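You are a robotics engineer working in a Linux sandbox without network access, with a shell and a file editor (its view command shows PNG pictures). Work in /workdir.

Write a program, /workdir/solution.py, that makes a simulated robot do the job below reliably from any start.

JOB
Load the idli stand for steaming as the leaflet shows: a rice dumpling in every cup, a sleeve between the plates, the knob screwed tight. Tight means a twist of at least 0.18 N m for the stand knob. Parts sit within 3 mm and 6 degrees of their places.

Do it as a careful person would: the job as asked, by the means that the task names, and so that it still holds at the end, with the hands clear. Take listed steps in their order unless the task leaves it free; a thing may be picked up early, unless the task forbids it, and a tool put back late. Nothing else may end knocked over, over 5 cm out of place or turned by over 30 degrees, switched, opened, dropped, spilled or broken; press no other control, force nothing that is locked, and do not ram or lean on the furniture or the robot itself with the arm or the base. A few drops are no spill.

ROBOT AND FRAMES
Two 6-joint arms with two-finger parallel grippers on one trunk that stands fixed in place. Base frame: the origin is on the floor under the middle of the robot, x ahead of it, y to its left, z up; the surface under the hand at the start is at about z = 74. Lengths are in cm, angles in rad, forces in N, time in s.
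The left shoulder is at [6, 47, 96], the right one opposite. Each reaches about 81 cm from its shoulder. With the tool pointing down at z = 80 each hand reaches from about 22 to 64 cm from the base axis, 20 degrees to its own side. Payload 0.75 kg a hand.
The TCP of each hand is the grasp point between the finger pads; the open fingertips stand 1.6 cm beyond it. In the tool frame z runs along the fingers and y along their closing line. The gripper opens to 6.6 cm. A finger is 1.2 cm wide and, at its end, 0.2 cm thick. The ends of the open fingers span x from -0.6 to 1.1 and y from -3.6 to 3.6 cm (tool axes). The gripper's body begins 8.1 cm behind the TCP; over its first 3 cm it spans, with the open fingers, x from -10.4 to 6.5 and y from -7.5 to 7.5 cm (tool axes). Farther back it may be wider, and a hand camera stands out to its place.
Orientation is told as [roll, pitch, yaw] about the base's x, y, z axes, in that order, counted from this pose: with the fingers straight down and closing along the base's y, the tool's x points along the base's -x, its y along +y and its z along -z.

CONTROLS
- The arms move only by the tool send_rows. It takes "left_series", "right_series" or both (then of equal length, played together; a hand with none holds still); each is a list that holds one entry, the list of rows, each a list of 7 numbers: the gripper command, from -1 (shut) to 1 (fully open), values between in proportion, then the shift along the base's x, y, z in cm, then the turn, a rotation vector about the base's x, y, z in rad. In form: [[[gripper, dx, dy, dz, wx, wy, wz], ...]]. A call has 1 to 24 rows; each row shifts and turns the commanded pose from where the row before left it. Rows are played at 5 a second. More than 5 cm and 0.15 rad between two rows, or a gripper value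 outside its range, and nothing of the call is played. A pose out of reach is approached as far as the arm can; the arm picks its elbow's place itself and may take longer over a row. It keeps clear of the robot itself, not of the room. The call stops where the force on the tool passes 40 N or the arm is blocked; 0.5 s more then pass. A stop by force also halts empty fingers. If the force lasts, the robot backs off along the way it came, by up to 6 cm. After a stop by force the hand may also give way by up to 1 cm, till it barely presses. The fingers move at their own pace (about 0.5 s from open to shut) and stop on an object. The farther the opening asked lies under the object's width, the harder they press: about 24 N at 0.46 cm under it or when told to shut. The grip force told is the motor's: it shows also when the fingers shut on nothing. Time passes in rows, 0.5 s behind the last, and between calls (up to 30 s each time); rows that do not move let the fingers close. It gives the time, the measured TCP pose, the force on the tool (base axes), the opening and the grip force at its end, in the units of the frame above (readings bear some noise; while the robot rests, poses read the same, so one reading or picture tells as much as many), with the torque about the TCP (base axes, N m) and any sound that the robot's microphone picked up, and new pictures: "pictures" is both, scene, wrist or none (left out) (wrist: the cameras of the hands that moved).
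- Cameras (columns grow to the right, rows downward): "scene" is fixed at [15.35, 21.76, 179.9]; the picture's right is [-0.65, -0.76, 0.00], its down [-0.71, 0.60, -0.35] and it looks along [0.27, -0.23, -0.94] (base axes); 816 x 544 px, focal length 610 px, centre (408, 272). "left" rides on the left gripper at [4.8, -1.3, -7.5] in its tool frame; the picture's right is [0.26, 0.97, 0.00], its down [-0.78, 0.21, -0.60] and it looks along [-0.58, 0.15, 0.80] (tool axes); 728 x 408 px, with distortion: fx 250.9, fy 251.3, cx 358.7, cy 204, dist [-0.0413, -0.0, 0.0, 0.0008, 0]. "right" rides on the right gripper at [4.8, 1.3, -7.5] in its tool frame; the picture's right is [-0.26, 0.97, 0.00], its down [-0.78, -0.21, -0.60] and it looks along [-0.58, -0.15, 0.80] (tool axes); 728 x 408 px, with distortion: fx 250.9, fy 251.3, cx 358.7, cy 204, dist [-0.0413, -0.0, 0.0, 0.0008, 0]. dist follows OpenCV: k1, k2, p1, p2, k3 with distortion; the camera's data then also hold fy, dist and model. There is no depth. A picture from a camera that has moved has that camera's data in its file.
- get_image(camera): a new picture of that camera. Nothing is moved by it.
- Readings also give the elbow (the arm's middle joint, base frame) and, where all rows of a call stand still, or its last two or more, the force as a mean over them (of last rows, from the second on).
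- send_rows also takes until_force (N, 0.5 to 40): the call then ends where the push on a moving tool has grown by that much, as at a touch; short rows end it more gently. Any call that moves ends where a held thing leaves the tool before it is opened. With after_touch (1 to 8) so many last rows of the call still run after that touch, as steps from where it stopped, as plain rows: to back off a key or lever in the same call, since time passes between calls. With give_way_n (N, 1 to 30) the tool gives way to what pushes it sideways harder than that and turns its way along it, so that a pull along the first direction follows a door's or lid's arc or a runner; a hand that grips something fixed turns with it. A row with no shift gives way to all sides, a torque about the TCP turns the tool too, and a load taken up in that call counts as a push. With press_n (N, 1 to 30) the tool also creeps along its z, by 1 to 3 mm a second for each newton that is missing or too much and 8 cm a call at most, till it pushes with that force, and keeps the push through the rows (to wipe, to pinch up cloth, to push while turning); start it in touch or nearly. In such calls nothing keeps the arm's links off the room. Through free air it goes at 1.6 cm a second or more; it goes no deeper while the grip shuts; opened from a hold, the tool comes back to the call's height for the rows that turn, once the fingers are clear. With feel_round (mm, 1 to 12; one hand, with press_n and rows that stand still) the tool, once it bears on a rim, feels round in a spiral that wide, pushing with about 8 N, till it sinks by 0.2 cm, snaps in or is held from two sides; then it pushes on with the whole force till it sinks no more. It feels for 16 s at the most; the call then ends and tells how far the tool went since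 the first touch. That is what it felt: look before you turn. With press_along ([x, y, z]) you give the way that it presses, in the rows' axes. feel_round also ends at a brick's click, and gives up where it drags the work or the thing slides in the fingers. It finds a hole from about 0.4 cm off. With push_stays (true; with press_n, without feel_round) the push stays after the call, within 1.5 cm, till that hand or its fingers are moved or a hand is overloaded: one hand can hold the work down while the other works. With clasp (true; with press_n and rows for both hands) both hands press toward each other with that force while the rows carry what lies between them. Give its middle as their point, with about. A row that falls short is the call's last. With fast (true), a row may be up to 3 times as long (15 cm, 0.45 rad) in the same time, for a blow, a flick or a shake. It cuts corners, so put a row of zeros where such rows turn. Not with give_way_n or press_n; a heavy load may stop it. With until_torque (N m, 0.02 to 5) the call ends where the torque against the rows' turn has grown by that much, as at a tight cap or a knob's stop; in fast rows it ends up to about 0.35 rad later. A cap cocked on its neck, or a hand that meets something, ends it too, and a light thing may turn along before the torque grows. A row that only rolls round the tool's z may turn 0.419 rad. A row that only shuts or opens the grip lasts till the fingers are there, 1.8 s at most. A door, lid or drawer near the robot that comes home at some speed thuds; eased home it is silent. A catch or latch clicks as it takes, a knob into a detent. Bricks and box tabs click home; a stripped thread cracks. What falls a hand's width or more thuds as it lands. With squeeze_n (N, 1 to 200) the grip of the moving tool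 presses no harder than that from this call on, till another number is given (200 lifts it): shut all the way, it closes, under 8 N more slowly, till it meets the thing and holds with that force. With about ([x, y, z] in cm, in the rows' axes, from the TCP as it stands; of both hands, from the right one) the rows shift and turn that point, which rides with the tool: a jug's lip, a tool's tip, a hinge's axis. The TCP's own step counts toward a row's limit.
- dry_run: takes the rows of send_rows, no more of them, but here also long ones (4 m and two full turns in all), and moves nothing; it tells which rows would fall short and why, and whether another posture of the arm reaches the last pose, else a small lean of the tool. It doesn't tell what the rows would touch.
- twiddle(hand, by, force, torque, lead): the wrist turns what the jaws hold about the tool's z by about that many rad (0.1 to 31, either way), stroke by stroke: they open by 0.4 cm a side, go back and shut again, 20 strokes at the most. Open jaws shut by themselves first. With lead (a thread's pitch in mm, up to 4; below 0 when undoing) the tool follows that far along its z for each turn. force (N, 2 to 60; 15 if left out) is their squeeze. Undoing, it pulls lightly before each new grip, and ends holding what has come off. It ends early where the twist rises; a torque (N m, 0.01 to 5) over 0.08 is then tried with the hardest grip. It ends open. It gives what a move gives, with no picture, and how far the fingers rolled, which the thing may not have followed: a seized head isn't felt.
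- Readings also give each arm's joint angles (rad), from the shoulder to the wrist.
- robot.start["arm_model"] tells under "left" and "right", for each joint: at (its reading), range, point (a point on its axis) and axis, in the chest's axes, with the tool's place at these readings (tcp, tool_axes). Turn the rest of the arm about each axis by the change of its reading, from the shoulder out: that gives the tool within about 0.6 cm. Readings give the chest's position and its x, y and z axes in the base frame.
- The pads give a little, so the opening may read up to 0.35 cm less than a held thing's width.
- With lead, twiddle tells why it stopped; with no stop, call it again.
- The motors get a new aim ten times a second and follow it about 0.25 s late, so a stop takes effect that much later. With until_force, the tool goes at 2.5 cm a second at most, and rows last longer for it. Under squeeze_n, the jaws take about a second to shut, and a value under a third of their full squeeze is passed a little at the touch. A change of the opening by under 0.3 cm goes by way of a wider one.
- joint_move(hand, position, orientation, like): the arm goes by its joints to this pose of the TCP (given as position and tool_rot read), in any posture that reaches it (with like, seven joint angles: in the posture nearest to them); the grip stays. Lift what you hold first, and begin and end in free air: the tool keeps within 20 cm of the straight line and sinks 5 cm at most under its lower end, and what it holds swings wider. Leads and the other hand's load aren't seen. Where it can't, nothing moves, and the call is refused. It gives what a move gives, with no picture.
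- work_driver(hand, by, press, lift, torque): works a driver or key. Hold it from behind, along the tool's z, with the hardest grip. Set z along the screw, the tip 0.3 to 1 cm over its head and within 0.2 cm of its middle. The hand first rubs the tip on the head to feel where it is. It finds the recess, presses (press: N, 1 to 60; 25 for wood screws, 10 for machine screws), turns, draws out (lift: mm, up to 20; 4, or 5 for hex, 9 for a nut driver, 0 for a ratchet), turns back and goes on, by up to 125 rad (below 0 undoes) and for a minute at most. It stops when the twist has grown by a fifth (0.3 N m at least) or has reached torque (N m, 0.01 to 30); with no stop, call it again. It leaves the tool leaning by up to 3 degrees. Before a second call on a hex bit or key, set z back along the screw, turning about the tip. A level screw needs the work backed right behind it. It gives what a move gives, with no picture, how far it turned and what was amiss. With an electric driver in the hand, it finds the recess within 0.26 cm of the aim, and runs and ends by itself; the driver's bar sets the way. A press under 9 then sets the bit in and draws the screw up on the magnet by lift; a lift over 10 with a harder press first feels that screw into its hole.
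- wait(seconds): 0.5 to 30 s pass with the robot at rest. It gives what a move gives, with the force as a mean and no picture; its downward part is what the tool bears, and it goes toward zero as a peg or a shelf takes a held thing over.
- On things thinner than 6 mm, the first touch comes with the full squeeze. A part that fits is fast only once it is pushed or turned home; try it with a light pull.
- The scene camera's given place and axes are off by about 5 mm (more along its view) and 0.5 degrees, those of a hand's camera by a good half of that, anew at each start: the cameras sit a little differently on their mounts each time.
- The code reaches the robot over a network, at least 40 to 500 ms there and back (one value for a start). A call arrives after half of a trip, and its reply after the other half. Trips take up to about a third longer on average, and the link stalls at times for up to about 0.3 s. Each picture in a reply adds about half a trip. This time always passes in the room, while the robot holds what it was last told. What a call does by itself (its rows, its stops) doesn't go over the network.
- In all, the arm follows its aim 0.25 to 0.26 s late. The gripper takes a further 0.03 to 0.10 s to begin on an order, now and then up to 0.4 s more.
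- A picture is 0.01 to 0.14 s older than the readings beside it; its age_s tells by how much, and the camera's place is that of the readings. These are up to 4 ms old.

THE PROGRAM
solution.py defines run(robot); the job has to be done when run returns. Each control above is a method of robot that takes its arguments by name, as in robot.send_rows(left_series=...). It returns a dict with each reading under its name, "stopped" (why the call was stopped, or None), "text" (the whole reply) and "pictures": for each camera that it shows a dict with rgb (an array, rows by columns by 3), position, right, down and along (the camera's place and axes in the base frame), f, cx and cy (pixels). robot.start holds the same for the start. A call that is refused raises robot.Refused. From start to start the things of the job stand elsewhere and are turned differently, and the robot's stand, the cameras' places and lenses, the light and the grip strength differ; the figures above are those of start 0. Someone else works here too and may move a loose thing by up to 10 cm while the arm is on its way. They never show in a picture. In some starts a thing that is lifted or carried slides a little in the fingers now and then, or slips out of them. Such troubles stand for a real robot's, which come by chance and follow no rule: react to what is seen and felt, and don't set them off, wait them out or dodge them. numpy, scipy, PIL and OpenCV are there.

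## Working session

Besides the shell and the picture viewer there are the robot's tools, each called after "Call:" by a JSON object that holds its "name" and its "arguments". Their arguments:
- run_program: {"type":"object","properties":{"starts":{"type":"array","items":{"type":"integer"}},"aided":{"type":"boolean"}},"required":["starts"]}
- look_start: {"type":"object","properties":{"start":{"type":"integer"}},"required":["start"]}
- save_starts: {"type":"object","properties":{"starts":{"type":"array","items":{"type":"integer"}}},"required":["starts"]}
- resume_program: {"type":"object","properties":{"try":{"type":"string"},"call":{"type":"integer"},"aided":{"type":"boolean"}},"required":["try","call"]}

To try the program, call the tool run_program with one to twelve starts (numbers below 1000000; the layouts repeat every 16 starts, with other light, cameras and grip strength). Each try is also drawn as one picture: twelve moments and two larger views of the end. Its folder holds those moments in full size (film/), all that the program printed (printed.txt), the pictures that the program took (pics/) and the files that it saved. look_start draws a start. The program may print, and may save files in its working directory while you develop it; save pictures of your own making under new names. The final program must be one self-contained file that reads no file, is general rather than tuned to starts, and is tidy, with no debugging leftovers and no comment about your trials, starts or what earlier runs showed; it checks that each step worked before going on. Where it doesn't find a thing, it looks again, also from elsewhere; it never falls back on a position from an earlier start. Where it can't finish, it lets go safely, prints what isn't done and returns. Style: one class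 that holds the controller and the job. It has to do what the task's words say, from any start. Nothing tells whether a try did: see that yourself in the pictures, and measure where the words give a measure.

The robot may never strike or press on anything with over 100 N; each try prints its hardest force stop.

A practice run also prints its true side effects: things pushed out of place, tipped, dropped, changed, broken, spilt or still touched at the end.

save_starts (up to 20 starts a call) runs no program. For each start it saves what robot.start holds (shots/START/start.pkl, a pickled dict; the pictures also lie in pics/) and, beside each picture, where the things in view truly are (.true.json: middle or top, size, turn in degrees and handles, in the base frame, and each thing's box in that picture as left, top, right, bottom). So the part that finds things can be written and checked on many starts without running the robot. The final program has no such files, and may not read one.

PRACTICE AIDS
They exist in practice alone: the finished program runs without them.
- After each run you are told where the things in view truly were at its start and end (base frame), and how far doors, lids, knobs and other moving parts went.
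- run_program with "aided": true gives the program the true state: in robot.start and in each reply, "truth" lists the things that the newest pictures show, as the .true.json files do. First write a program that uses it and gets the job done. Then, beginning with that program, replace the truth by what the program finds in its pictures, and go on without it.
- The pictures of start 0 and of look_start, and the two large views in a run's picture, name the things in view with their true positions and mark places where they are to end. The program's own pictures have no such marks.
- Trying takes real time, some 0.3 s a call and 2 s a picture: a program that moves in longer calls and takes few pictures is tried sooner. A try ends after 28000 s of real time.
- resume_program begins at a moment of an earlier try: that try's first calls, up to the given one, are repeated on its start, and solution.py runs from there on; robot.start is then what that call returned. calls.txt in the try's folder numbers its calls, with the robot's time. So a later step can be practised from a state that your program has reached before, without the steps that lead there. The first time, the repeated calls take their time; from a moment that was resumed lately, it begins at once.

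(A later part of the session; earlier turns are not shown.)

```bash
cd /workdir && cat src/b_find.py
```

```text
# ---------------------------------------------------------------- finding the parts

def top_colour(view, part, place):
    """Lightness and colourfulness of a part's upper face, and the lightness around it."""
    face, around = (sample(view.lab, project(view, place + ring(*r, 24)[0])[None])[0]
                    for r in (part.face, (1.25 * part.radius + 0.3, part.face[1])))
    light, a, b = np.median(face, axis=0)
    return light, math.hypot(a, b) / (light + 16), np.median(around[:, 0])


def looks_white(light, colour, around):
    return light > 35 and colour < 0.6 and light > 0.9 * around


def looks_steel(light, colour, around):
    return light > 15 and colour < 0.5


def looks_black(light, colour, around):
    return light < 0.7 * around


def rim_balls(radius, z, size):
    return np.c_[ring(radius - size, z, 16)[0], np.full(16, size)]


# face: a ring on the upper side; least: the fit's quality that counts; balls and posts: the shape for
# keeping clear; grasp and width: where it is held and how wide it is there; squeeze and weight in N.
STAND = Record(name="stand", count=1, outline=stand_outline, rough=stand_outline, radius=BASE_RADIUS,
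               face=(4.5, 0.4), looks=looks_steel, least=0.5, balls=rim_balls(BASE_RADIUS, 0.5, 0.5),
               posts=[(BASE_RADIUS, 0.6, 0), (ROD_RADIUS, ROD_TOP, 0)],
               grasp=12.5, width=2 * ROD_RADIUS, squeeze=200, weight=4.5)
PLATE = Record(name="plate", count=3, outline=plate_outline, rough=rim_outline, radius=PLATE_RADIUS,
               face=(7.3, DECK), looks=looks_steel, least=0.45, balls=rim_balls(PLATE_RADIUS, 1.0, 1.0),
               posts=[(PLATE_RADIUS, DECK, 0), (HUB_RADIUS, HUB_TOP, 0)],
               grasp=2.75, width=2 * HUB_RADIUS, squeeze=200, weight=1.0)
DUMPLING = Record(name="dumpling", count=12, outline=dumpling_outline, rough=dumpling_outline,
                  radius=DUMPLING_RADIUS, face=(0.7, 2.2), looks=looks_white, least=0.55,
                  balls=np.array([[0, 0, 1.7, 1.8]]), posts=[(0, DUMPLING_MIDDLE, 1.85)],
                  grasp=1.8, width=3.7, squeeze=5, weight=0.25)
SLEEVE = Record(name="sleeve", count=2, outline=sleeve_outline, rough=sleeve_outline, radius=SLEEVE_RADIUS,
                face=(0.85, SLEEVE_TOP), looks=looks_steel, least=0.5, balls=np.array([[0, 0, 1.1, 1.1]]),
                posts=[(SLEEVE_RADIUS, SLEEVE_TOP, 0)], grasp=1.25, width=2 * SLEEVE_RADIUS, squeeze=200, weight=0.3)
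KNOB = Record(name="knob", count=1, outline=knob_outline, rough=knob_outline, radius=KNOB_RADIUS,
              face=(0.8, KNOB_TOP), looks=looks_black, least=0.4, balls=np.array([[0, 0, 1.5, 1.5]]),
              posts=[(KNOB_RADIUS, KNOB_TOP, 0)], grasp=2.3, width=2 * KNOB_RADIUS, squeeze=200, weight=0.2)


def make_thing(part, place, axes=EYE):
    """A part that stands upright at a place."""
    return Record(part=part, place=np.array(place, float), axes=rz(bearing(axes[:, 0])))


def hulls_of(thing):
    """Convex bodies around a thing, for masking it in pictures."""
    if thing.part is DUMPLING:
        return ball_hulls([np.r_[thing.place + DUMPLING_MIDDLE * UP, DUMPLING_RADIUS]])
    return [thing.place + np.vstack([ring(radius, z, 24)[0] for z in (0, top)]) @ thing.axes.T
            for radius, top, _ in thing.part.posts]


def ball_hulls(balls):
    corners = np.array([c for c in itertools.product((-1, 0, 1), repeat=3) if any(c)], float)
    corners /= np.linalg.norm(corners, axis=1, keepdims=True)
    return [ball[:3] + 1.1 * ball[3] * corners for ball in balls]


def refine(view, part, guess, start, doubt, axes=None):
    """Fits a part from a rough start. A plate's turn is searched for unless axes are given."""
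    if part is PLATE and axes is None:
        rim = fit(view, rim_outline, guess, EYE, doubt, start=start)
        yaws = np.arange(30) * TAU / 120
        traces = [trace(view, plate_outline, rim.place, rz(yaw)) for yaw in yaws]
        axes = rz(yaws[np.argmax([edge_score(view, t[1][None], t[2], 1.5)[0] for t in traces])])
        start = rim.place
    found = fit(view, part.outline, guess, EYE if axes is None else axes, doubt, start=start, slack=0.04 * (part is KNOB))
    found.part = part
    found.sure = found.quality > part.least and found.seen > 0.3 and part.looks(*top_colour(view, part, found.place))
    return found


def locate(view, part, guess, reach, height=0.15, lean=0.01, axes=None, lenient=False):
    """The part nearest in looks to what is expected within reach of the guess, or None."""
    places, scores, step = scan(view, part.rough if axes is None else part.outline, guess,
                                EYE if axes is None else axes, reach, height)
    doubt = [reach, reach, height, lean, lean, 0.1 * (part is PLATE)]
    found = [refine(view, part, guess, start, doubt, axes) for start in peaks(places, scores, 3 * step, 3)]
    found = [f for f in found if f.sure or lenient and f.quality > 0.8 * part.least and f.seen > 0.3]
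    return max(found, key=lambda f: f.quality, default=None)


def locate_rod(view, foot, low):
    """The top of the stand's rod, by its two flanks above the height low; None if they are unseen."""
    side, step = heading(bearing(foot - view.position) + TAU / 4), 0.025
    depths, across = np.arange(0.2, min(ROD_TOP - low - 0.2, 6), 0.1), np.arange(-80, 81) * step
    pixels = project(view, foot + (ROD_TOP - depths)[:, None, None] * UP + across[:, None] * side)
    pixel = norm(foot + ROD_TOP * UP - view.position) / view.focal[0] / step
    strip = gaussian_filter1d(cv2.blur(sample(view.lab, pixels), (1, 5)), 0.5 * pixel, axis=1, order=1)
    slope, seen = pixel * np.linalg.norm(strip, axis=2), 1.0 * visible(view, pixels)
    edges = seen * slope / (slope + gaussian_filter1d(slope, 3 * pixel, axis=1) + 0.5)
    offsets, radius = across[28:-28], np.where(depths < THREAD, THREAD_RADIUS, ROD_RADIUS)
    scores = np.ones(len(offsets))
    for flank in (offsets[:, None] - radius, offsets[:, None] + radius):
        at = np.broadcast_arrays(np.arange(len(depths)), (flank - across[0]) / step)
        found, rows = (map_coordinates(image, at, order=1).sum(1) for image in (edges, seen))
        scores *= np.sqrt(found / np.maximum(rows, 15))
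    best = int(np.argmax(scores))
    if scores[best] < 0.47:
        return None
    return Record(place=foot + ROD_TOP * UP + offsets[best] * side, quality=scores[best])


def survey(view, part, level):
    """All parts of one kind that a picture shows at about this level within the arms' reach."""
    places, scores = [], []
    for x, y in itertools.product(np.arange(20, 76, 6.0), np.arange(-60, 67, 6.0)):
        tile = vec(x, y, level)
        near = (tile - view.position) @ view.axes[2] > 6
        if near and visible(view, project(view, tile + ring(3, 0, 8)[0])).any():
            grid, score, _ = scan(view, part.rough, tile, EYE, 3.1)
            places.append(grid)
            scores.append(score)
    if not places:
        return []
    starts = peaks(np.vstack(places), np.concatenate(scores), 0.7 * part.radius, 40 if part.radius < 3 else 10)
    doubt = [1, 1, 0.5, 0.01, 0.01, 0.1 * (part is PLATE)]
    found = []
    for f in sorted((refine(view, part, p, p, doubt) for p in starts), key=lambda f: -f.quality):
        if f.sure and f.seen > 0.6 and all(apart(f.place, g.place) > 1.7 * part.radius for g in found):
            found.append(f)
    return found
```

```bash
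cd /workdir && cat src/c_arm.py
```

```text
# ---------------------------------------------------------------- the arms

def make_arm(start, name):
    """An arm's model. error holds its six joint offsets and its camera's shift and turn."""
    model, picture = start["arm_model"][name], start["pictures"][name]
    arm = Record(name=name, sign=1 if name == "left" else -1, side=MIRROR if name == "left" else EYE,
                 shoulder=np.round(start["chest position"], 1) + model["point"][1],
                 limits=np.delete(model["range"], 2, 0).T, error=np.zeros(12),
                 sliding=np.zeros(6), bias=np.zeros(6), load=0.0, opening=OPEN, held=None, gripped=0.0, adrift=True)
    read(arm, start)
    arm.command = arm.q
    arm.lens_place, arm.lens_axes = arm.R.T @ (picture["position"] - arm.p), camera_axes(picture) @ arm.R
    arm.lens_shift, arm.lens_doubt = measure_mount(make_view(picture, arm.lens_place, arm.lens_axes))
    return arm


def measure_mount(view):
    """How far a hand's camera sits off its told place, by its view of the fingers, and how surely."""
    places, scores, step = scan(view, finger_outline, np.zeros(3), EYE, 0.9, 0.9)
    best = max((fit(view, finger_outline, np.zeros(3), EYE, [0.3] * 3 + [deg(0.3)] * 3, (5, 4, 3, 2, 2), start)
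                for start in peaks(places, scores, 3 * step, 4)), key=lambda f: f.quality)
    if best.quality < 0.6:
        return np.zeros(3), 0.3
    return best.axes.T @ (view.position - best.place) - view.position, 0.06


def read(arm, reply):
    roll, pitch, yaw = reply[arm.name + "_tool_rot"]
    told = np.delete(reply[arm.name + "_joint angles"], 2)
    finer = inverse(arm, vec(*reply[arm.name + "_position"]), rz(yaw) @ ry(pitch) @ rot([roll, 0, 0]) @ DOWN)
    set_joints(arm, finer if finer is not None and np.abs(finer - told).max() < 0.01 else told)
    arm.width = reply[arm.name + "_grip_width"]


def set_joints(arm, q):
    arm.q = q
    arm.p, arm.R = forward(arm, q + arm.error[:6])


def camera_pose(arm, q, error):
    p, R = forward(arm, q + error[:6])
    return p + R @ (arm.lens_place + arm.lens_shift + error[6:9]), arm.lens_axes @ (R @ rot(error[9:])).T


def joints_for(arm, p, R):
    """The joint readings at which the tool truly has this pose; None if that is awkward."""
    q = inverse(arm, p, R)
    if q is None:
        return None
    q = q - arm.error[:6]
    inside = (q > arm.limits[0] + 0.1).all() and (q < arm.limits[1] - [0.1, 0, 0.1, 0.1, 0.1, 0.1]).all()
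    return q if inside and q[2] > ELBOW_BEND + 0.3 and q[4] > 0.15 else None


def droop(arm, q):
    """How far the joints' aims must lie beyond q to hold the arm and its load there."""
    table = levers(q)
    return (table * SAG).sum(1) + arm.load * YIELD * (table @ [UPPER_ARM, FOREARM, HAND])


def grasp_point(thing, R):
    """Where the tool stands when it holds a thing near the fingers' ends with this attitude."""
    pinch = vec(0, 0, 0.7) if R[2, 2] < -0.995 else vec(0.3, 0, 0.4 if thing.part is STAND else 0.9)
    return thing.place + thing.part.grasp * UP - R @ pinch


def in_hand(arm):
    """The held thing where it is now."""
    return Record(part=arm.held.part, place=arm.p + arm.R @ arm.held.offset, axes=arm.R @ arm.held.turn)


def hold(arm, thing):
    """Notes how a thing sits in the hand."""
    arm.held = Record(part=thing.part, offset=arm.R.T @ (thing.place - arm.p), turn=arm.R.T @ thing.axes)
    arm.load = thing.part.weight


def finger_hulls(arm):
    """Convex bodies around the two fingers, for masking them in pictures."""
    blade = [(-0.4, 0, 1.6), (0.95, 0, 1.6), (-0.4, 0.25, 1.6), (0.95, 0.25, 1.6),
             (1.65, 0, -2.1), (1.65, 1.8, -2.1), (-1.3, 0, -3.8), (-1.3, 2.0, -3.8)]
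    root = [(x, y, z) for x, z in ((1.6, -2.1), (2.55, -3.5), (2.6, -5.0), (-1.3, -3.8), (-2.0, -8), (2.0, -8))
            for y in (0, 2.5)]
    return [arm.p + ((np.array(body) + [0, arm.width / 2, 0]) * [1, s, 1]) @ arm.R.T
            for body in (blade, root) for s in (1, -1)]


def arm_balls(arm, q, opening=None):
    """Balls (x, y, z, radius) that fill the hand, the forearm and what the hand holds."""
    half = (opening or arm.width) / 2
    finger = [(-0.1, 0.15, 1.35, 0.25), (0.6, 0.15, 1.35, 0.25), (-0.2, 0.35, 0.2, 0.45), (0.7, 0.35, 0.2, 0.45),
              (-0.3, 0.65, -1.2, 0.7), (0.8, 0.65, -1.2, 0.7), (-0.5, 0.9, -2.6, 0.9), (1.2, 0.9, -2.6, 0.9),
              (-1.0, 1.1, -4.5, 1.2), (2.0, 1.1, -4.3, 1.2)]
    balls = [(x, s * (half + y), z, r) for x, y, z, r in finger for s in (1, -1)]
    balls += [(0, y, -8.3, 1.9) for y in (-6, -4, -2, 0, 2, 4, 6)] + [(0, 0, -z, 3.2) for z in (11.5, 14, 17, 20)]
    balls += [(5.4, -1.3 * arm.sign, -7.8, 1.3), (3.2, -arm.sign, -8.4, 0.8), (-4.5, 0, -12.3, 0.8)]
    balls += [(x, y, -11.5, 1.8) for x in (-7.3, -9.0) for y in (-1, 1)]
    balls = np.array(balls, float)
    if arm.held:
        load = arm.held.part.balls.copy()
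        load[:, :3] = arm.held.offset + load[:, :3] @ arm.held.turn.T
        balls = np.vstack([balls, load])
    p, R = forward(arm, q + arm.error[:6])
    balls[:, :3] = p + balls[:, :3] @ R.T
    back = arm.side @ links(q + arm.error[:6])[2][:, 2]
    return np.vstack([balls, [np.r_[p - HAND * R[:, 2] - d * back, 3.2] for d in range(4, 31, 4)]])


def gap_to_posts(balls, posts):
    """The least gap between balls and upright posts (x, y, radius, top, rounding)."""
    out = np.linalg.norm(balls[:, None, :2] - posts[:, :2], axis=2) - posts[:, 2]
    over = balls[:, 2:3] - posts[:, 3]
    gaps = np.hypot(np.maximum(out, 0), np.maximum(over, 0)) + np.minimum(np.maximum(out, over), 0)
    return float((gaps - posts[:, 4] - balls[:, 3:]).min(initial=99))


def gap_to_balls(balls, others):
    return float((np.linalg.norm(balls[:, None, :3] - others[:, :3], axis=2) - balls[:, 3:] - others[:, 3]).min())


def segment(arm, start, end, jointwise=False):
    """Closely spaced joint readings from one set to another, straight in space or in the joints."""
    (p0, R0), (p1, R1) = (forward(arm, q + arm.error[:6]) for q in (start, end))
    count = int(max(norm(p1 - p0) / 1.5, np.abs(end - start).max() / 0.08)) + 1
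    shares = np.arange(1, count + 1) / count
    if jointwise or np.abs(end - start).max() < 0.05:
        return [start + (end - start) * s for s in shares]
    turn = rotvec(R1 @ R0.T)
    path = [joints_for(arm, p0 + (p1 - p0) * s, rot(turn * s) @ R0) for s in shares[:-1]] + [end]
    if any(q is None for q in path) or np.abs(np.diff([start] + path, axis=0)).max() > 0.3:
        return None
    return path


def timed(arm, path, speed):
    """The path as one point for each row, eased at both ends."""
    path = np.array([arm.q] + list(path))
    poses = [forward(arm, q) for q in path]
    times = np.cumsum([0] + [
        max(norm(p1 - p0) / speed, norm(rotvec(R1 @ R0.T)) / 0.58, np.abs(dq).max() / 0.9, 1e-6)
        for (p0, R0), (p1, R1), dq in zip(poses, poses[1:], np.diff(path, axis=0))])
    count = int(times[-1] * 5 * 1.22) + 1
    s = np.arange(1, count + 1) / count
    s = 0.55 * s + 0.45 * s * s * (3 - 2 * s)
    return list(np.array([np.interp(s * times[-1], times, column) for column in path.T]).T)


def solve_errors(arms, marks, sightings):
    """Joint offsets and camera errors that best explain the sightings of marks of known height.

    A sighting holds a camera (an arm and its joints, or the scene camera's told pose), the
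    marks' numbers, their places in the camera's frame and a weight matrix for each."""
    doubt = [np.r_[np.radians([1.5, 1, 1, 3.5, 2, 2.5]), [arm.lens_doubt] * 3, [deg(0.3)] * 3] for arm in arms]
    doubt = np.r_[doubt[0], doubt[1], 0.5, 0.5, 0.8, [deg(0.5)] * 3, np.full(2 * len(marks), 2.0)]

    def unpack(x):
        x = x * doubt
        return x[:24].reshape(2, 12), x[24:30], marks + np.c_[x[30:].reshape(-1, 2), np.zeros(len(marks))]

    def misfit(x):
        errors, scene_error, places = unpack(x)
        rows = [x]
        for s in sightings:
            if s.arm is None:
                position, axes = s.position + scene_error[:3], s.axes @ rot(scene_error[3:]).T
            else:
                position, axes = camera_pose(s.arm, s.q, errors[int(s.arm is arms[1])])
            wrong = np.einsum("nij,nj->ni", s.weights, (places[s.numbers] - position) @ axes.T - s.places)
            rows.append((wrong / (1 + (wrong ** 2).sum(1, keepdims=True) / 9) ** 0.35).ravel())
        return np.concatenate(rows)

    return unpack(least_squares(misfit, np.zeros(len(doubt)), max_nfev=10).x)


def marks_of(thing):
    """The points by which a plate or a dumpling serves for calibration."""
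    if thing.part is PLATE:
        return thing.place + (np.array(cup_places()) + DECK * UP) @ thing.axes.T
    return thing.place[None] + DUMPLING_MIDDLE * UP


def sight(view, things, pivot):
    """Finds known things in the picture of a camera that may be turned by degrees about pivot."""
    def together(eye):
        pieces = [(t, *t.part.outline(t.axes.T @ (eye + pivot - t.place))) for t in things]
        return join(*[(p @ t.axes.T + t.place - pivot, d @ t.axes.T) for t, p, d in pieces])

    points, pixels, normals = trace(view, together, pivot, EYE)
    use = np.flatnonzero(visible(view, pixels))
    if len(use) < 60:
        return {}
    use = use[::len(use) // 150 + 1]
    turns = np.array([rot(w) for w in deg(1) * np.mgrid[-7:8, -7:8, -7:8].reshape(3, -1).T])
    scores = edge_score(view, project(view, pivot + points[use] @ turns.transpose(0, 2, 1)), normals[use], 3.0)
    whole = max((fit(view, together, pivot, turns[i], [0.8] * 3 + [0.04] * 3, (9, 7, 5, 4, 3, 2, 2))
                 for i in np.argsort(-scores)[:6]), key=lambda f: f.quality)
    found = {}
    for number, t in enumerate(things):
        place = whole.place + whole.axes @ (t.place - pivot)
        f = refine(view, t.part, place, place, [1, 1, 1] + [0.03 * (t.part is PLATE)] * 3, whole.axes @ t.axes)
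        if f.sure and f.seen > 0.6:
            found[number] = f
    return found


def make_sighting(view, found, first_mark, arm=None):
    numbers, places, weights = [], [], []
    for number, f in found.items():
        for k, mark in enumerate(marks_of(f)):
            local = view.axes @ (mark - view.position)
            by_size = local * 0.5 * norm(local) / (view.focal[0] * f.part.radius)
            cov = view.axes @ f.cov[:3, :3] @ view.axes.T + np.outer(by_size, by_size) + 0.06 ** 2 * EYE
            numbers.append(first_mark[number] + k)
            places.append(local)
            weights.append(np.linalg.cholesky(np.linalg.inv(cov)).T)
    return Record(arm=arm, q=arm and arm.q, position=view.position, axes=view.axes,
                  numbers=numbers, places=np.array(places), weights=np.array(weights))
```

```bash
cd /workdir && cat src/d_ctl.py
```

```text
class IdliLoader:
    """The controller of both arms, and the job."""

    def __init__(self, robot):
        self.robot = robot
        self.arms = self.left, self.right = make_arm(robot.start, "left"), make_arm(robot.start, "right")
        self.scene_error = np.zeros(6)
        self.loose = []  # the stand and the parts that lie about, as last seen
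        self.misses = []  # what was taken for a part and not found from close by
        self.stack = []  # the parts on the stand, in their order
        self.tight = False

    # ------------------------------------------------------------ moving

    def call(self, control, **arguments):
        reply = getattr(self.robot, control)(**arguments)
        for arm in self.arms:
            read(arm, reply)
        return reply

    def other(self, arm):
        return self.arms[arm is self.arms[0]]

    def send(self, arm, steps, **options):
        """Plays steps (a shift and a turn each); gives the last reply."""
        rows = [[2 * arm.opening / OPEN - 1, *map(float, step)] for step in steps]
        for first in range(0, len(rows), 24):
            reply = self.call("send_rows", **{arm.name + "_series": [rows[first:first + 24]]}, **options)
            if reply["stopped"]:
                break
        return reply

    def play(self, arm, path, speed, learn=True, relax=False):
        """Follows a path of joint readings, aiming past friction and sag. True unless it was stopped."""
        before, previous, aims = arm.q, arm.q, []
        for q in timed(arm, path, speed):
            arm.sliding = np.where(np.abs(q - previous) > 4e-4, np.sign(q - previous), arm.sliding)
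            aims.append(q + droop(arm, q) + arm.bias + DEAD_BAND * arm.sliding)
            previous = q
        if relax:
            aims += [aims[-1]] * 2 + [aims[-1] - DEAD_BAND * arm.sliding]
        steps, (p0, R0) = [], forward(arm, arm.command)
        for aim in aims:
            p1, R1 = forward(arm, aim)
            step = np.r_[p1 - p0, rotvec(R1 @ R0.T)]
            count = int(max(norm(step[:3]) / 4.9, norm(step[3:]) / 0.148)) + 1
            steps += [step / count] * count
            p0, R0 = p1, R1
        reply = self.send(arm, steps)
        if reply["stopped"] or "out of reach" in reply["text"]:
            arm.command, arm.sliding, arm.adrift = arm.q, np.zeros(6), True
            return False
        arm.command = aims[-1]
        if learn:
            far = np.abs(previous - before).max() > 0.1
            arm.bias = arm.bias + (0.9 if far else 0.6) * np.abs(arm.sliding) * (previous - arm.q)
        if relax:
            arm.sliding = np.zeros(6)
        return True

    def jump(self, arm, q):
        """Goes to joint readings by the robot's own way, which also makes the arm's aim known."""
        aim = q + droop(arm, q)
        p, R = forward(arm, aim)
        M = R @ DOWN
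        self.call("joint_move", hand=arm.name, position=p.tolist(), like=np.insert(aim, 2, 0).tolist(),
                  orientation=[math.atan2(M[2, 1], M[2, 2]), -math.asin(M[2, 0]), bearing(M[:, 0])])
        arm.command, arm.sliding, arm.bias, arm.adrift = aim, np.zeros(6), np.zeros(6), False

    def follow(self, arm, path, speed, **options):
        if not self.play(arm, path, speed, **options):
            raise RuntimeError(f"the {arm.name} arm was stopped")
        if arm.held and arm.width < 0.78 * arm.gripped:
            raise RuntimeError(f"the {arm.held.part.name} slipped out of the fingers")

    def move(self, arm, p, R, speed=8.0, within=None, tries=4, **options):
        """Goes straight to a pose nearby and, with within, corrects till it is that near."""
        goal = joints_for(arm, p, R)
        if goal is None:
            raise RuntimeError("a pose is out of reach")
        for _ in range(tries):
            self.follow(arm, segment(arm, arm.q, goal) or segment(arm, arm.q, goal, jointwise=True), speed, **options)
            if within is None or norm(arm.p - p) < within:
                break

    def posts(self, but=None):
        things = [t for t in self.loose + self.stack if t is not but]
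        return np.array(FURNITURE + [(*t.place[:2], radius, t.place[2] + top, rounding)
                                     for t in things for radius, top, rounding in t.part.posts])

    def gaps(self, arm, path):
        """For each set of joint readings, how far the arm stays from the parts and the other arm."""
        posts, others = self.posts(), arm_balls(self.other(arm), self.other(arm).q)
        return np.array([min(gap_to_posts(b, posts), gap_to_balls(b, others) - 1.5)
                         for b in (arm_balls(arm, q) for q in path)])

    def route(self, arm, p, R):
        """The lowest clear way to a pose: straight, or up, across and down. None if there is none."""
        goal = joints_for(arm, p, R)
        if goal is None or self.gaps(arm, [goal])[0] < -0.2:
            return None
        ends, wanted = [(arm.p, arm.R), (p, R)], self.gaps(arm, [arm.q, goal])
        swerves = [np.zeros(3)] + [d * heading(k * TAU / 8) for d in (5, 10) for k in range(8)]
        detours = itertools.product(swerves, np.arange(max(arm.p[2], p[2]), 112, 2.5))
        best, least = None, -0.5
        for detour in [None, *detours]:
            corners = [arm.q, goal]
            if detour:
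                corners[1:1] = [self.above(arm, at + detour[0], axes, detour[1]) for at, axes in ends]
            if any(q is None for q in corners):
                continue
            path = []
            for start, end in zip(corners, corners[1:]):
                straight = segment(arm, start, end) if arm.held or np.abs(end - start).max() < 0.6 else None
                path += straight or segment(arm, start, end, jointwise=True)
            places = np.array([forward(arm, q + arm.error[:6])[0] for q in path])
            needed = np.min([gap - 0.2 + 0.25 * np.linalg.norm(places - end[0], axis=1)
                             for gap, end in zip(wanted, ends)], axis=0).clip(max=2.0)
            spare = (self.gaps(arm, path) - needed).min()
            if spare >= 0:
                return path
            if spare > least:
                best, least = path, spare
        return best

    def above(self, arm, p, R, height):
        """Joint readings for a pose raised to a height, drawn in as far as the reach demands."""
        inward = heading(bearing(arm.shoulder - p))
        options = (joints_for(arm, vec(p[0], p[1], height) + d * inward, R) for d in range(0, 9))
        return next((q for q in options if q is not None), None)

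    def travel(self, arm, p, R):
        path = self.route(arm, p, R)
        if path is None:
            raise RuntimeError(f"the {arm.name} arm finds no clear way")
        self.follow(arm, path, 13.0 if arm.held else 19.0)

    def rest_pose(self, arm):
        yaw = -arm.sign * deg(55)
        return arm.shoulder + 27 * heading(yaw) + 5 * UP, attitude(yaw, 0)

    def park(self, arm):
        if norm(arm.p - self.rest_pose(arm)[0]) > 3:
            self.travel(arm, *self.rest_pose(arm))

    def roll(self, arm, angle, rate=0.4, **options):
        """Turns the wrist's last joint to an angle; gives why it was stopped, if it was."""
        turn = forward(arm, arm.command)[1][:, 2] * (angle - arm.command[5])
        count = int(norm(turn) / (min(rate, 0.14) if arm.adrift else rate)) + 1
        stopped = self.send(arm, [np.r_[0, 0, 0, turn / count]] * count, **options)["stopped"]
        arm.command = arm.q if stopped else np.r_[arm.command[:5], angle]
        arm.adrift = arm.adrift or bool(stopped)
        return stopped

    def grip(self, arm, opening, **options):
        arm.opening = opening
        self.send(arm, [np.zeros(6)], **options)

    # ------------------------------------------------------------ looking

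    def look(self, arm):
        """A picture of the hand's camera, with the fingers and the other hand masked."""
        picture = self.robot.get_image(camera=arm.name)["pictures"][arm.name]
        R = camera_axes(picture).T @ arm.lens_axes
        q = inverse(arm, picture["position"] - R @ arm.lens_place, R)
        if q is not None and np.abs(q - arm.q).max() < 0.05:
            set_joints(arm, q)
        view, other = make_view(picture, *camera_pose(arm, arm.q, arm.error)), self.other(arm)
        return hide(view, finger_hulls(arm) + ball_hulls(arm_balls(other, other.q)[20:39]))

    def overview(self):
        picture = self.robot.get_image(camera="scene")["pictures"]["scene"]
        view = make_view(picture, picture["position"] + self.scene_error[:3],
                         camera_axes(picture) @ rot(self.scene_error[3:]).T)
        return hide(view, [hull for arm in self.arms for hull in ball_hulls(arm_balls(arm, arm.q))])

    def vantage(self, arm, target, turn, tilt, distance):
        """A pose whose tool axis points at the target, turned away from the arm's own bearing."""
        R = attitude(bearing(target - arm.shoulder) + turn, tilt)
        return target - distance * R[:, 2], R

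    def views(self, arm, target, tilt, distance, turns):
        """Pictures of a target from those of these sides (in degrees) that the hand can get to."""
        for turn in turns:
            path = self.route(arm, *self.vantage(arm, target, deg(turn), deg(tilt), distance))
            if path is not None:
                self.follow(arm, path, 19.0, relax=True)
                yield self.look(arm)

    def calibrate(self):
        """Finds each arm's joint offsets and each camera's error from the plates and dumplings."""
        view = self.overview()
        found = [f for f in survey(view, PLATE, BOARD) + survey(view, DUMPLING, BOARD) if f.quality > 0.62]
        things = [make_thing(f.part, (*f.place[:2], BOARD), f.axes) for f in found]
        first = np.cumsum([0] + [len(marks_of(t)) for t in things])
        marks = np.vstack([marks_of(t) for t in things])
        sightings = [make_sighting(view, dict(enumerate(found)), first)]
        self.loose = list(things)
        self.note(view, [STAND])
        for arm in self.arms:
            target = np.mean([t.place for t in things if apart(t.place, arm.shoulder) < 60], axis=0)
            for turn, tilt, distance in ((0, 5, 18), (-45, 38, 15), (-65, 8, 16), (65, 8, 16), (45, 38, 15)):
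                self.travel(arm, *self.vantage(arm, target + 2 * UP, deg(turn), deg(tilt), distance))
                view = self.look(arm)
                seen = sight(view, things, arm.p)
                if seen:
                    sightings.append(make_sighting(view, seen, first, arm))
                    errors, self.scene_error, places = solve_errors(self.arms, marks, sightings)
                    for each, error in zip(self.arms, errors):
                        each.error = error
                        set_joints(each, each.q)
                    for t, a, b in zip(things, first, first[1:]):
                        t.place[:2] = places[a:b, :2].mean(0)
            self.park(arm)
```

```bash
cd /workdir && sed -n 1,270p src/e_job.py
```

```text
    # ------------------------------------------------------------ keeping track of the parts

    @property
    def stand(self):
        return next((t for t in self.loose if t.part is STAND), None)

    def missing(self, part):
        known = self.loose + self.stack + [arm.held for arm in self.arms if arm.held]
        return part.count - sum(t.part is part for t in known)

    def forget(self, thing):
        self.loose = [t for t in self.loose if t is not thing]

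    def note(self, view, parts):
        """Adds what a picture shows of the parts whose places are not known."""
        for part in parts:
            for f in survey(view, part, TABLE if part is STAND else BOARD) if self.missing(part) else []:
                taken = any(apart(f.place, t.place) < t.part.radius + 0.6 * part.radius for t in self.loose)
                doubted = sum(t.part is part and apart(f.place, t.place) < 1.5 for t in self.misses) > 1
                near = norm(f.place - view.position) < (32 if part.radius < DUMPLING_RADIUS else 200)
                if self.missing(part) and near and f.place[0] < 71 and not taken and not doubted:
                    self.loose.append(make_thing(part, (*f.place[:2], TABLE) if part is STAND else f.place, f.axes))

    def take_stock(self):
        """Looks over the table with both arms out of the way."""
        for arm in self.arms:
            self.park(arm)
        view = self.overview()
        if self.stack:
            found = locate(view, PLATE, self.on_stand(PLATE)[-1].place, 11)
            if found and apart(found.place, self.stand.place) > 1.5:
                self.shift_stand(found.place)
        view = hide(view, [hull for t in self.stack for hull in hulls_of(t)])
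        self.loose = [t for t in self.loose if t.part in (SLEEVE, KNOB)
                      or visible(view, trace(view, t.part.rough, t.place, t.axes)[1]).mean() < 0.7]
        self.note(view, (STAND, PLATE, DUMPLING))

    def seek(self, part):
        """The loose parts of a kind; if none is known, the hands' cameras search the table."""
        spots = [(self.right, x, y) for x, y in ((62, -20), (60, -8), (60, -32), (46, -12), (44, -32), (30, -18))]
        spots += [(self.left, x, y) for x, y in ((50, 34), (56, 14), (40, 12), (30, 20))]
        for arm, x, y in spots[::-1] if part in (STAND, PLATE) else spots:
            if any(t.part is part for t in self.loose):
                break
            self.park(self.other(arm))
            for view in self.views(arm, vec(x, y, BOARD), 35, 13, (25, -25)):
                self.note(hide(view, [hull for t in self.stack for hull in hulls_of(t)]),
                          (STAND, PLATE, DUMPLING, KNOB, SLEEVE))
        found = [t for t in self.loose if t.part is part]
        if not found:
            raise RuntimeError(f"no {part.name} is to be seen")
        return found

    # ------------------------------------------------------------ taking and leaving

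    def ease(self, arm, thing, R):
        """How well the hand gets at a thing with this attitude; below 0 where it doesn't."""
        p = grasp_point(thing, R)
        path = [joints_for(arm, p + shift, R) for shift in (0, -2 * R[:, 2], -HOVER * R[:, 2], 3 * UP)]
        if any(q is None for q in path):
            return -9.0
        posts = self.posts(but=thing)
        posts = posts[posts[:, 3] + posts[:, 4] > thing.place[2] + thing.part.grasp]
        gap = min(gap_to_posts(arm_balls(arm, q, thing.part.width + 1.6), posts) for q in path)
        posture = (min(min(q[4] for q in path), 0.7) + min(path[0][2] - ELBOW_BEND, 0.8)
                   + 5 * min(arm.limits[1][1] - path[0][1], 0.1))
        return gap - 0.2 if gap < 0.2 else min(gap, 1.3) + posture - 0.1 * abs(path[0][3]) - 0.1 * abs(path[0][5])

    def best_attitude(self, arm, thing, tilts, turns=range(-90, 91, 15)):
        """The easiest attitude for a thing, with its ease."""
        options = [attitude(bearing(thing.place - arm.shoulder) + deg(turn), deg(tilt))
                   for tilt in tilts for turn in turns]
        return max(((self.ease(arm, thing, R), R) for R in options), key=lambda option: option[0])

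    def close_on(self, arm, thing, R):
        """Brings the open fingers around a thing from nearby, and shuts them."""
        p = grasp_point(thing, R)
        self.move(arm, p - 2.5 * R[:, 2], R)
        self.move(arm, p, R, speed=5.0, within=0.15, relax=True)
        self.grip(arm, 0, squeeze_n=thing.part.squeeze)
        arm.gripped = max(arm.width, thing.part.width - 0.3)
        if abs(arm.width - thing.part.width + 0.1) > 0.4:
            raise RuntimeError(f"the {thing.part.name} was not gripped well")

    def take(self, arm, thing, R):
        """Picks up a loose thing with this attitude."""
        part = thing.part
        self.park(self.other(arm))
        self.grip(arm, min(part.width + 2.2, 5.3))
        self.travel(arm, grasp_point(thing, R) - HOVER * R[:, 2], R)
        found = locate(self.look(arm), part, thing.place, 1.6, 0.9)
        if found is None:
            self.misses.append(thing)
            self.forget(thing)
            raise RuntimeError(f"the {part.name} is not where it was")
        vars(thing).update(vars(make_thing(part, found.place, found.axes)))
        self.close_on(arm, thing, R)
        self.forget(thing)
        hold(arm, thing)
        arm.held.offset[1] = 0
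        if part is STAND and apart(thing.place, arm.shoulder) > 50:
            self.carry(arm, vec(min(thing.place[0], 44), thing.place[1], thing.place[2] + 1.2), R, learn=False)
        self.carry(arm, np.r_[in_hand(arm).place[:2], thing.place[2] + 3], R, speed=6.0, within=0.8)

    def inspect(self, arm):
        """Measures how the held part sits in the fingers, in which it may have swung; gives the picture."""
        view, held = self.look(arm), in_hand(arm)
        pivot = held.place + held.part.grasp * held.axes[:, 2]
        lean, swings = (0.06, (0, 5, -5, 10, -10, 15, -15)) if held.part is PLATE else (0.04, (0, 10, -10))
        for swing in (rot(deg(angle) * arm.R[:, 1]) for angle in swings):
            found = locate(view, held.part, pivot + swing @ (held.place - pivot), 0.6, 0.8, lean, swing @ held.axes)
            if found:
                hold(arm, found)
                break
        return view

    def carry(self, arm, place, R, **options):
        """Moves the held thing straight to a place nearby."""
        self.move(arm, place - R @ arm.held.offset, R, **options)

    def release(self, arm, spare=1.6):
        """Opens the fingers and draws them back along their length."""
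        arm.held, arm.load = None, 0.0
        self.grip(arm, min(arm.width + spare, OPEN))
        self.move(arm, arm.p - HOVER * arm.R[:, 2], arm.R, speed=6.0)

    def lower(self, arm, place, R, first=1.0):
        """Lets the held thing down over a place, in small steps from the height first on, till it rests."""
        self.carry(arm, place + first * UP, R, speed=4.0)
        for height in np.arange(first - 0.4, -2.1, -0.4):
            self.carry(arm, place + height * UP, R, speed=4.0, learn=False)
            if in_hand(arm).place[2] - place[2] - height > 0.35 + 0.04 * arm.load:
                arm.load = 0.0
                self.move(arm, arm.p, arm.R, learn=False, relax=True)
                return
        raise RuntimeError(f"the {arm.held.part.name} finds nothing to rest on")

    def set_aside(self, arm):
        """Puts the held thing on a free patch of the table; gives it."""
        part, tilt = arm.held.part, math.acos(min(-arm.held.turn[2, 2], 1))
        spots = [make_thing(part, (x, arm.sign * y, TABLE)) for x in (30, 33, 27) for y in (22, 28, 34)]
        spot = max(spots, key=lambda s: min([apart(s.place, t.place) - t.part.radius - part.radius
                                             for t in self.loose] + [5]))
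        R = self.best_attitude(arm, spot, [math.degrees(tilt)])[1]
        self.travel(arm, spot.place + 3 * UP - R @ arm.held.offset, R)
        self.lower(arm, spot.place, R, first=2.5 if part is STAND else 1.0)
        self.loose.append(make_thing(part, spot.place, in_hand(arm).axes))
        self.release(arm)
        return self.loose[-1]

    # ------------------------------------------------------------ what is on the stand

    def on_stand(self, part):
        return [t for t in self.stack if t.part is part]

    def rod_top(self):
        return self.stand.place + ROD_TOP * UP

    def seat(self):
        """Where the next part comes to rest on the rod."""
        height = COLLAR_TOP + HUB_TOP * len(self.on_stand(PLATE)) + SLEEVE_TOP * len(self.on_stand(SLEEVE))
        return self.stand.place + height * UP

    def shift_stand(self, place):
        shift = np.r_[(place - self.stand.place)[:2], 0]
        for t in self.stack + [self.stand]:
            t.place = t.place + shift

    def cups(self):
        """Where dumplings sit in the upper plate, the farthest from the right arm first."""
        plate = self.on_stand(PLATE)[-1]
        return sorted((plate.place + plate.axes @ cup + CUP_FLOOR * UP for cup in cup_places()),
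                      key=lambda cup: -apart(cup, self.right.shoulder))

    def upper_load(self):
        """The parts that are on the upper plate."""
        return [t for t in self.stack if t.place[2] > self.on_stand(PLATE)[-1].place[2]]

    def empty_cups(self):
        return [cup for cup in self.cups() if all(apart(cup, t.place) > 2.5 for t in self.upper_load())]

    def wanted_yaw(self, below):
        """The turn of a plate: the lowest has no cup behind the rod for the right hand, the others are staggered."""
        if not below:
            return bearing(self.stand.place - self.right.shoulder) + TAU / 8
        yaws = [bearing(t.axes[:, 0]) + (len(below) - k) * TAU / 8 for k, t in enumerate(below)]
        return yaws[0] + np.mean([wrap(yaw - yaws[0], TAU / 4) for yaw in yaws])

    def stagger_error(self):
        """How far the upper plate is turned from sitting staggered on those below."""
        *below, plate = self.on_stand(PLATE)
        return wrap(bearing(plate.axes[:, 0]) - self.wanted_yaw(below), TAU / 4) if below else 0.0

    def measure_plate(self, view, reach):
        """Finds the upper plate in a picture and notes its turn and the stand's place; None if unseen."""
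        plate = self.on_stand(PLATE)[-1]
        hands = [in_hand(arm) for arm in self.arms if arm.held]
        view = hide(view, [hull for t in self.upper_load() + hands for hull in hulls_of(t)])
        tries = (locate(view, PLATE, plate.place, reach, 0.5, 0.01, axes) for axes in (plate.axes, None))
        found = max((f for f in tries if f and abs(f.place[2] - plate.place[2]) < 1),
                    key=lambda f: f.quality, default=None)
        if found:
            self.shift_stand(found.place)
            turn = rz(wrap(bearing(found.axes[:, 0]) - bearing(plate.axes[:, 0]), TAU / 4))
            for t in self.upper_load() + [plate]:
                t.place, t.axes = plate.place + turn @ (t.place - plate.place), turn @ t.axes
        return found

    def sits(self, view, part, place, rise):
        """The part if it is seen at a place; rise is how much too high this picture shows things."""
        reach, play = 0.5 if part is DUMPLING else 0.15, 0.4 * (part is KNOB)
        found = locate(view, part, place + (rise + play) * UP, reach, 0.15 + play)
        if found and apart(found.place, place) < reach + 0.15 and abs(found.place[2] - place[2] - rise - play) < 0.3 + play:
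            return make_thing(part, found.place - rise * UP if part is KNOB else place)
        return None

    def review(self, *expected):
        """Looks at the stand, from more sides if need be, and notes what is on its upper plate."""
        self.park(self.left)
        self.stack += expected
        seen, measured = [], False
        for view in self.views(self.right, self.seat() - 1.5 * UP, 32, 18, (-35, 35, 0)):
            if len(self.on_stand(PLATE)) == len(self.on_stand(SLEEVE)):
                found = locate(view, PLATE, self.seat(), 2.0, 0.6)
                if found and abs(found.place[2] - self.seat()[2]) < 1:
                    self.stack.append(make_thing(PLATE, self.seat(), found.axes))
            if not self.stack:
                found = locate(view, STAND, self.stand.place, 2.0, 0.6)
                if found:
                    return self.shift_stand(found.place)
                continue
            found, plate = self.measure_plate(view, 2.0), self.on_stand(PLATE)[-1]
            if found is None:
                continue
            measured = True
            rise = found.place[2] - plate.place[2]
            places = [(DUMPLING, cup) for cup in self.cups()]
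            places.append((SLEEVE if len(self.on_stand(PLATE)) < PLATE.count else KNOB, plate.place + HUB_TOP * UP))
            sitting = [self.sits(view, part, place, rise) for part, place in places
                       if all(apart(place, t.place) > 2.5 for t in seen)]
            seen += [t for t in sitting if t]
            doubtful = [t for t in self.upper_load() if all(apart(t.place, s.place) > 2.5 for s in seen)]
            if not doubtful:
                break
        if not measured:
            raise RuntimeError("the stand is not where it was")
        self.stack = [t for t in self.stack if t.place[2] <= plate.place[2]] + seen
        if doubtful:
            raise RuntimeError(f"a {doubtful[0].part.name} is not seen in its place")

    # ------------------------------------------------------------ putting parts on the rod

    def find_stand(self, arm):
        """Measures the held part, and the upper plate beyond it; gives how much too high things show."""
        found = self.measure_plate(self.inspect(arm), 1.2)
        if found is None:
            raise RuntimeError("the stand is not where it was")
        return found.place[2] - self.on_stand(PLATE)[-1].place[2]

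    def watch_plate(self, arm):
        """The level shift that brings the held plate over the rod, as the other hand sees it from two sides."""
        top, held, sides, offsets = self.rod_top(), in_hand(arm), [], []
        for view in self.views(self.other(arm), top - 0.5 * UP, 56, 14, (-35, 35, 0, -50, 50)):
            found = locate(view, PLATE, held.place, 0.9, 0.5, 0.01, held.axes, lenient=True)
            rod = found and locate_rod(hide(view, hulls_of(found)), self.stand.place, self.seat()[2] - TABLE)
            if rod:
                sides.append(heading(bearing(top - view.position) + TAU / 4)[:2])
                offsets.append(sides[-1] @ (rod.place - found.place)[:2])
                if len(sides) > 1 and np.linalg.svd(sides)[1][1] > 0.5:
```

```bash
cd /workdir && sed -n 270,520p src/e_job.py
```

```text
                if len(sides) > 1 and np.linalg.svd(sides)[1][1] > 0.5:
                    return np.r_[np.linalg.lstsq(np.array(sides), offsets, rcond=None)[0], 0]
        raise RuntimeError("the rod's end is not to be seen from two sides")

    def hover(self, arm, R, back=0.0):
        """Brings the held part above the rod, or so much short of it."""
        place = self.rod_top() + 2.5 * UP - back * heading(bearing(R[:, 2]))
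        self.travel(arm, place - R @ arm.held.offset, R)

    def aim_plate(self, arm, R):
        """Holds a plate level and rightly turned over the rod; gives the rod's top and the attitude."""
        self.hover(arm, R)
        self.inspect(arm)
        yaw = bearing(in_hand(arm).axes[:, 0])
        R = rz(yaw + wrap(self.wanted_yaw(self.on_stand(PLATE)) - yaw, TAU / 4)) @ arm.held.turn.T
        self.carry(arm, self.rod_top() + 1.8 * UP, R, speed=5.0, within=0.2, relax=True)
        return np.r_[(in_hand(arm).place + self.watch_plate(arm))[:2], self.rod_top()[2]], R

    def aim_sleeve(self, arm, R):
        """Holds a sleeve upright over the rod; gives the rod's top and the attitude."""
        self.hover(arm, R, back=7.0)
        rise = self.find_stand(arm)
        R = rz(bearing((R @ arm.held.turn)[:, 0])) @ arm.held.turn.T
        self.carry(arm, self.rod_top() + 1.6 * UP, R, speed=5.0, within=0.2, relax=True)
        rod = locate_rod(self.inspect(arm), self.stand.place, self.seat()[2] - TABLE)
        if rod is None or apart(rod.place, self.stand.place) > 0.6:
            raise RuntimeError("the rod is not where it was")
        return rod.place + rise * UP, R

    def push_down(self, arm, R, top, depths):
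        """Slides the held part down the rod to these depths below its top; False where it sticks."""
        self.carry(arm, top + 0.6 * UP, R, speed=2.0, within=0.1)
        for depth in depths:
            self.carry(arm, top - depth * UP, R, speed=1.5 if depth < 2 else 4.0, learn=False)
            if in_hand(arm).place[2] > top[2] - depth + (0.6 if depth < 1.2 else 0.9):
                return False
        return True

    def nudges(self, R):
        """The small shifts with which a part is tried on the rod, one after the other."""
        along = bearing(R[:, 2] - R[:, 0])
        return [0 * UP] + [0.16 * heading(along + deg(angle)) for angle in (0, 180, 90, -90)] + [0 * UP]

    def slide_on(self, arm, R, aim):
        """Puts the held part on the rod and down on the stack."""
        for nudge in self.nudges(R):
            top, R = aim(arm, R)
            way = self.rod_top()[2] - self.seat()[2] + 0.1
            if self.push_down(arm, R, top + nudge, [1.0, *np.linspace(1.8, way, int(way / 3) + 2)]):
                return self.release(arm)
            self.carry(arm, top + 2.5 * UP, R, speed=4.0, learn=False)
        raise RuntimeError(f"the {arm.held.part.name} does not go on the rod")

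    def start_thread(self, arm, top, R):
        """Sets the held knob on the rod and gives it a first turn; True if a light pull then finds it fast."""
        if not self.push_down(arm, R, top, [1.0]) or in_hand(arm).place[2] > top[2] - 0.35:
            return False
        if self.roll(arm, STROKE):
            raise RuntimeError("the knob's first turn was stopped")
        before = arm.p
        self.move(arm, before + 0.8 * UP, arm.R, speed=2.0, learn=False)
        fast = arm.p[2] < before[2] + 0.4
        self.move(arm, before, arm.R, speed=2.0, learn=False, relax=True)
        return fast

    def regrip(self, arm, angle, place):
        """Lets go of the knob, turns the wrist back to an angle and grips again with the tool at a place."""
        self.grip(arm, KNOB.width + 1.0)
        self.roll(arm, angle)
        self.move(arm, place, arm.R, speed=2.0, learn=False, relax=True)
        self.grip(arm, 0)
        if abs(arm.width - KNOB.width) > 0.4:
            raise RuntimeError("the knob was not gripped well")

    # ------------------------------------------------------------ the steps of the job

    def bring_stand(self):
        """Carries the stand by its rod to where both arms reach it."""
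        arm, stand = self.left, self.seek(STAND)[0]
        self.take(arm, stand, self.best_attitude(arm, stand, [48], (-30, -40, -20, 30))[1])
        for place in (vec(SITE[0] + 1, stand.place[1], TABLE), SITE):
            R = attitude(bearing(place - arm.shoulder) - deg(30), deg(48))
            self.travel(arm, place + 3 * UP - R @ arm.held.offset, R)
            self.carry(arm, place + 3 * UP, R, within=0.6)
        self.lower(arm, SITE, R, first=2.5)
        self.loose.append(make_thing(STAND, SITE))
        self.release(arm, 3.0)
        self.review()

    def add_plate(self):
        """Holds a plate by two flats of its eight-sided hub, so that its turn in the hand stays."""
        arm, count = self.left, len(self.on_stand(PLATE))
        plate = min(self.seek(PLATE), key=lambda t: apart(t.place, arm.shoulder))
        wanted, handy = self.wanted_yaw(self.on_stand(PLATE)), bearing(self.stand.place - arm.shoulder) - deg(40)
        last = handy + wrap(wanted + TAU / 16 - handy, TAU / 8)
        first = last + bearing(plate.axes[:, 0]) - wanted - bearing(plate.place - arm.shoulder)
        turn = math.degrees(wrap(first + deg(40), TAU / 4)) - 40
        options = [self.best_attitude(arm, plate, [40], [turn + quarter]) for quarter in (0, 90, -90)]
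        self.take(arm, plate, next((R for ease, R in options if ease > 1), options[0][1]))
        self.slide_on(arm, attitude(last, deg(40)), self.aim_plate)
        self.review()
        if len(self.on_stand(PLATE)) == count:
            raise RuntimeError("the plate is not seen on the stand")

    def add_dumpling(self):
        arm, seat = self.right, make_thing(DUMPLING, self.empty_cups()[0] + DROP * UP)
        leaving = {tilt: self.best_attitude(arm, seat, [tilt], range(-120, 121, 10)) for tilt in (12, 20, 28, 36)}
        for dumpling in sorted(self.seek(DUMPLING), key=lambda t: -t.place[0]):
            taking = {tilt: self.best_attitude(arm, dumpling, [tilt]) for tilt in leaving}
            tilt = max(leaving, key=lambda t: min(taking[t][0], leaving[t][0]) - 0.005 * t)
            if min(taking[tilt][0], leaving[tilt][0]) > 0:
                break
        else:
            raise RuntimeError("no dumpling is within reach")
        self.take(arm, dumpling, taking[tilt][1])
        R = leaving[tilt][1]
        self.travel(arm, seat.place + 3 * UP - R @ arm.held.offset, R)
        rise = self.find_stand(arm)
        cup = min(self.cups(), key=lambda cup: apart(cup, seat.place))
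        self.carry(arm, cup + (rise + DROP) * UP, R, speed=5.0, within=0.15, relax=True)
        self.release(arm, 0.9)
        self.stack.append(make_thing(DUMPLING, cup))
        if not self.empty_cups() or not self.sits(self.look(arm), DUMPLING, cup, rise):
            self.review()

    def turn_plate(self):
        """Turns the upper plate on the rod by its hub till it sits staggered."""
        arm, plate, error = self.right, self.on_stand(PLATE)[-1], self.stagger_error()
        own = bearing(plate.place - arm.shoulder)
        R = attitude(own + wrap(bearing(plate.axes[:, 0]) + TAU / 16 - own, TAU / 8), 0)
        self.grip(arm, PLATE.width + 1.2)
        self.travel(arm, grasp_point(plate, R) + HOVER * UP, R)
        found = self.measure_plate(self.look(arm), 1.0)
        if found is None:
            raise RuntimeError("the plate is not where it was")
        self.close_on(arm, found, R)
        self.move(arm, arm.p, rz(-error) @ arm.R, learn=False, relax=True)
        self.release(arm, 1.2)
        self.review()

    def add_sleeve(self):
        arm = self.right
        options = [(self.best_attitude(arm, t, [42, 45, 48, 51, 54]), t) for t in self.seek(SLEEVE)]
        (_, R), sleeve = max(options, key=lambda option: option[0][0])
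        self.take(arm, sleeve, R)
        R = attitude(bearing(self.stand.place - arm.shoulder) + deg(28), math.acos(-R[2, 2]))
        self.slide_on(arm, R, self.aim_sleeve)
        self.review(make_thing(SLEEVE, self.seat()))

    def add_knob(self):
        arm, knob = self.right, self.seek(KNOB)[0]
        if self.best_attitude(arm, knob, [0])[0] < 0:
            self.take(arm, knob, self.best_attitude(arm, knob, [25, 35, 45])[1])
            knob = self.set_aside(arm)
        self.take(arm, knob, self.best_attitude(arm, knob, [0])[1])
        R = attitude(bearing(self.stand.place - arm.shoulder) + deg(75), 0)
        for nudge in self.nudges(R):
            self.hover(arm, R)
            self.carry(arm, self.rod_top() + 1.2 * UP, R, speed=5.0, within=0.2, relax=True)
            rise = self.find_stand(arm)
            if self.start_thread(arm, self.rod_top() + rise * UP + nudge, R):
                self.stack.append(make_thing(KNOB, self.rod_top() - 0.65 * UP))
                return self.release(arm, 1.0)
            self.carry(arm, self.rod_top() + 2.5 * UP, arm.R, speed=4.0, learn=False)
        raise RuntimeError("the knob does not go on the rod")

    def tighten(self):
        """Screws the knob down stroke by stroke, then tight while pressing so that the stand stays."""
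        arm, knob = self.right, self.on_stand(KNOB)[0]
        R = attitude(bearing(self.stand.place - arm.shoulder), 0)
        self.grip(arm, KNOB.width + 1.0)
        self.travel(arm, grasp_point(knob, R) + HOVER * UP, R)
        if self.measure_plate(self.look(arm), 1.2) is None:
            raise RuntimeError("the stand is not where it was")
        self.close_on(arm, knob, R)
        while not self.roll(arm, STROKE, until_torque=0.12):
            knob.place[2] -= PITCH * 2 * STROKE / TAU
            if knob.place[2] < self.seat()[2] - 0.8:
                raise RuntimeError("the knob does not draw down")
            self.regrip(arm, -STROKE, grasp_point(make_thing(KNOB, np.maximum(knob.place, self.seat())), R))
        self.regrip(arm, min(arm.q[5], 0.8), grasp_point(make_thing(KNOB, self.seat()), R))
        arm.load = -14.0
        self.move(arm, arm.p, arm.R, learn=False, relax=True)
        stopped = self.roll(arm, arm.command[5] + 1.6, rate=0.07, until_torque=TIGHT)
        arm.load = 0.0
        self.move(arm, arm.p, arm.R, learn=False, relax=True)
        self.release(arm, 1.2)
        self.jump(arm, arm.q)
        self.review()
        self.tight = "torque" in (stopped or "") and self.on_stand(KNOB)[0].place[2] < self.seat()[2] + 0.35
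        if not self.tight:
            raise RuntimeError("the knob is not tight yet")

    # ------------------------------------------------------------ the job

    def next_step(self):
        """The leaflet's next step, judged by what is on the stand; None when all is done."""
        plates = len(self.on_stand(PLATE))
        if not plates and (self.stand is None or apart(self.stand.place, SITE) > 2.5):
            return self.bring_stand
        if plates == len(self.on_stand(SLEEVE)):
            return self.add_plate
        if self.empty_cups():
            return self.add_dumpling
        if self.on_stand(KNOB):
            return None if self.tight else self.tighten
        if abs(self.stagger_error()) > deg(2.5):
            return self.turn_plate
        return self.add_sleeve if plates < PLATE.count else self.add_knob

    def free(self, arm):
        """Brings a hand that met with trouble into free air, and puts down what it holds."""
        self.call("wait", seconds=0.5)
        if arm.held and arm.width < 0.78 * arm.gripped:
            arm.held, arm.load = None, 0.0
        if arm.held:
            at = in_hand(arm).place
            on_rod = self.stand and apart(at, self.stand.place) < 1.5
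            way = max(TABLE + ROD_TOP + 1.5 - at[2] if on_rod else 0, 1.5) * UP
        else:
            self.grip(arm, max(arm.opening, min(arm.gripped + 1.5, OPEN)))
            way = -HOVER * arm.R[:, 2] * (self.gaps(arm, [arm.q])[0] < 3 or arm.p[2] < 85)
        if arm.adrift:
            count = int(norm(way)) + 1
            self.send(arm, [np.r_[way / count, 0, 0, 0]] * count)
            self.jump(arm, arm.q)
        elif norm(way):
            self.move(arm, arm.p + way, arm.R, speed=5.0, learn=False)
        if arm.held:
            self.set_aside(arm)

    def recover(self):
        """After trouble: frees the hands, and looks anew at the table and the stand."""
        for arm in self.arms:
            self.free(arm)
        self.take_stock()
        if self.stack or self.next_step() != self.bring_stand:
            self.review()

    def work(self):
        """Does step after step; gives up when troubles keep it from getting on."""
        troubles, step, most = 0, self.next_step(), 0
        while step and troubles < 10:
            try:
                step()
                step = self.next_step()
            except (RuntimeError, self.robot.Refused) as trouble:
                print(f"Trouble: {trouble}.")
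                troubles, step = troubles + 1, self.recover
            if len(self.stack) > most:
                troubles, most = 0, len(self.stack)
```

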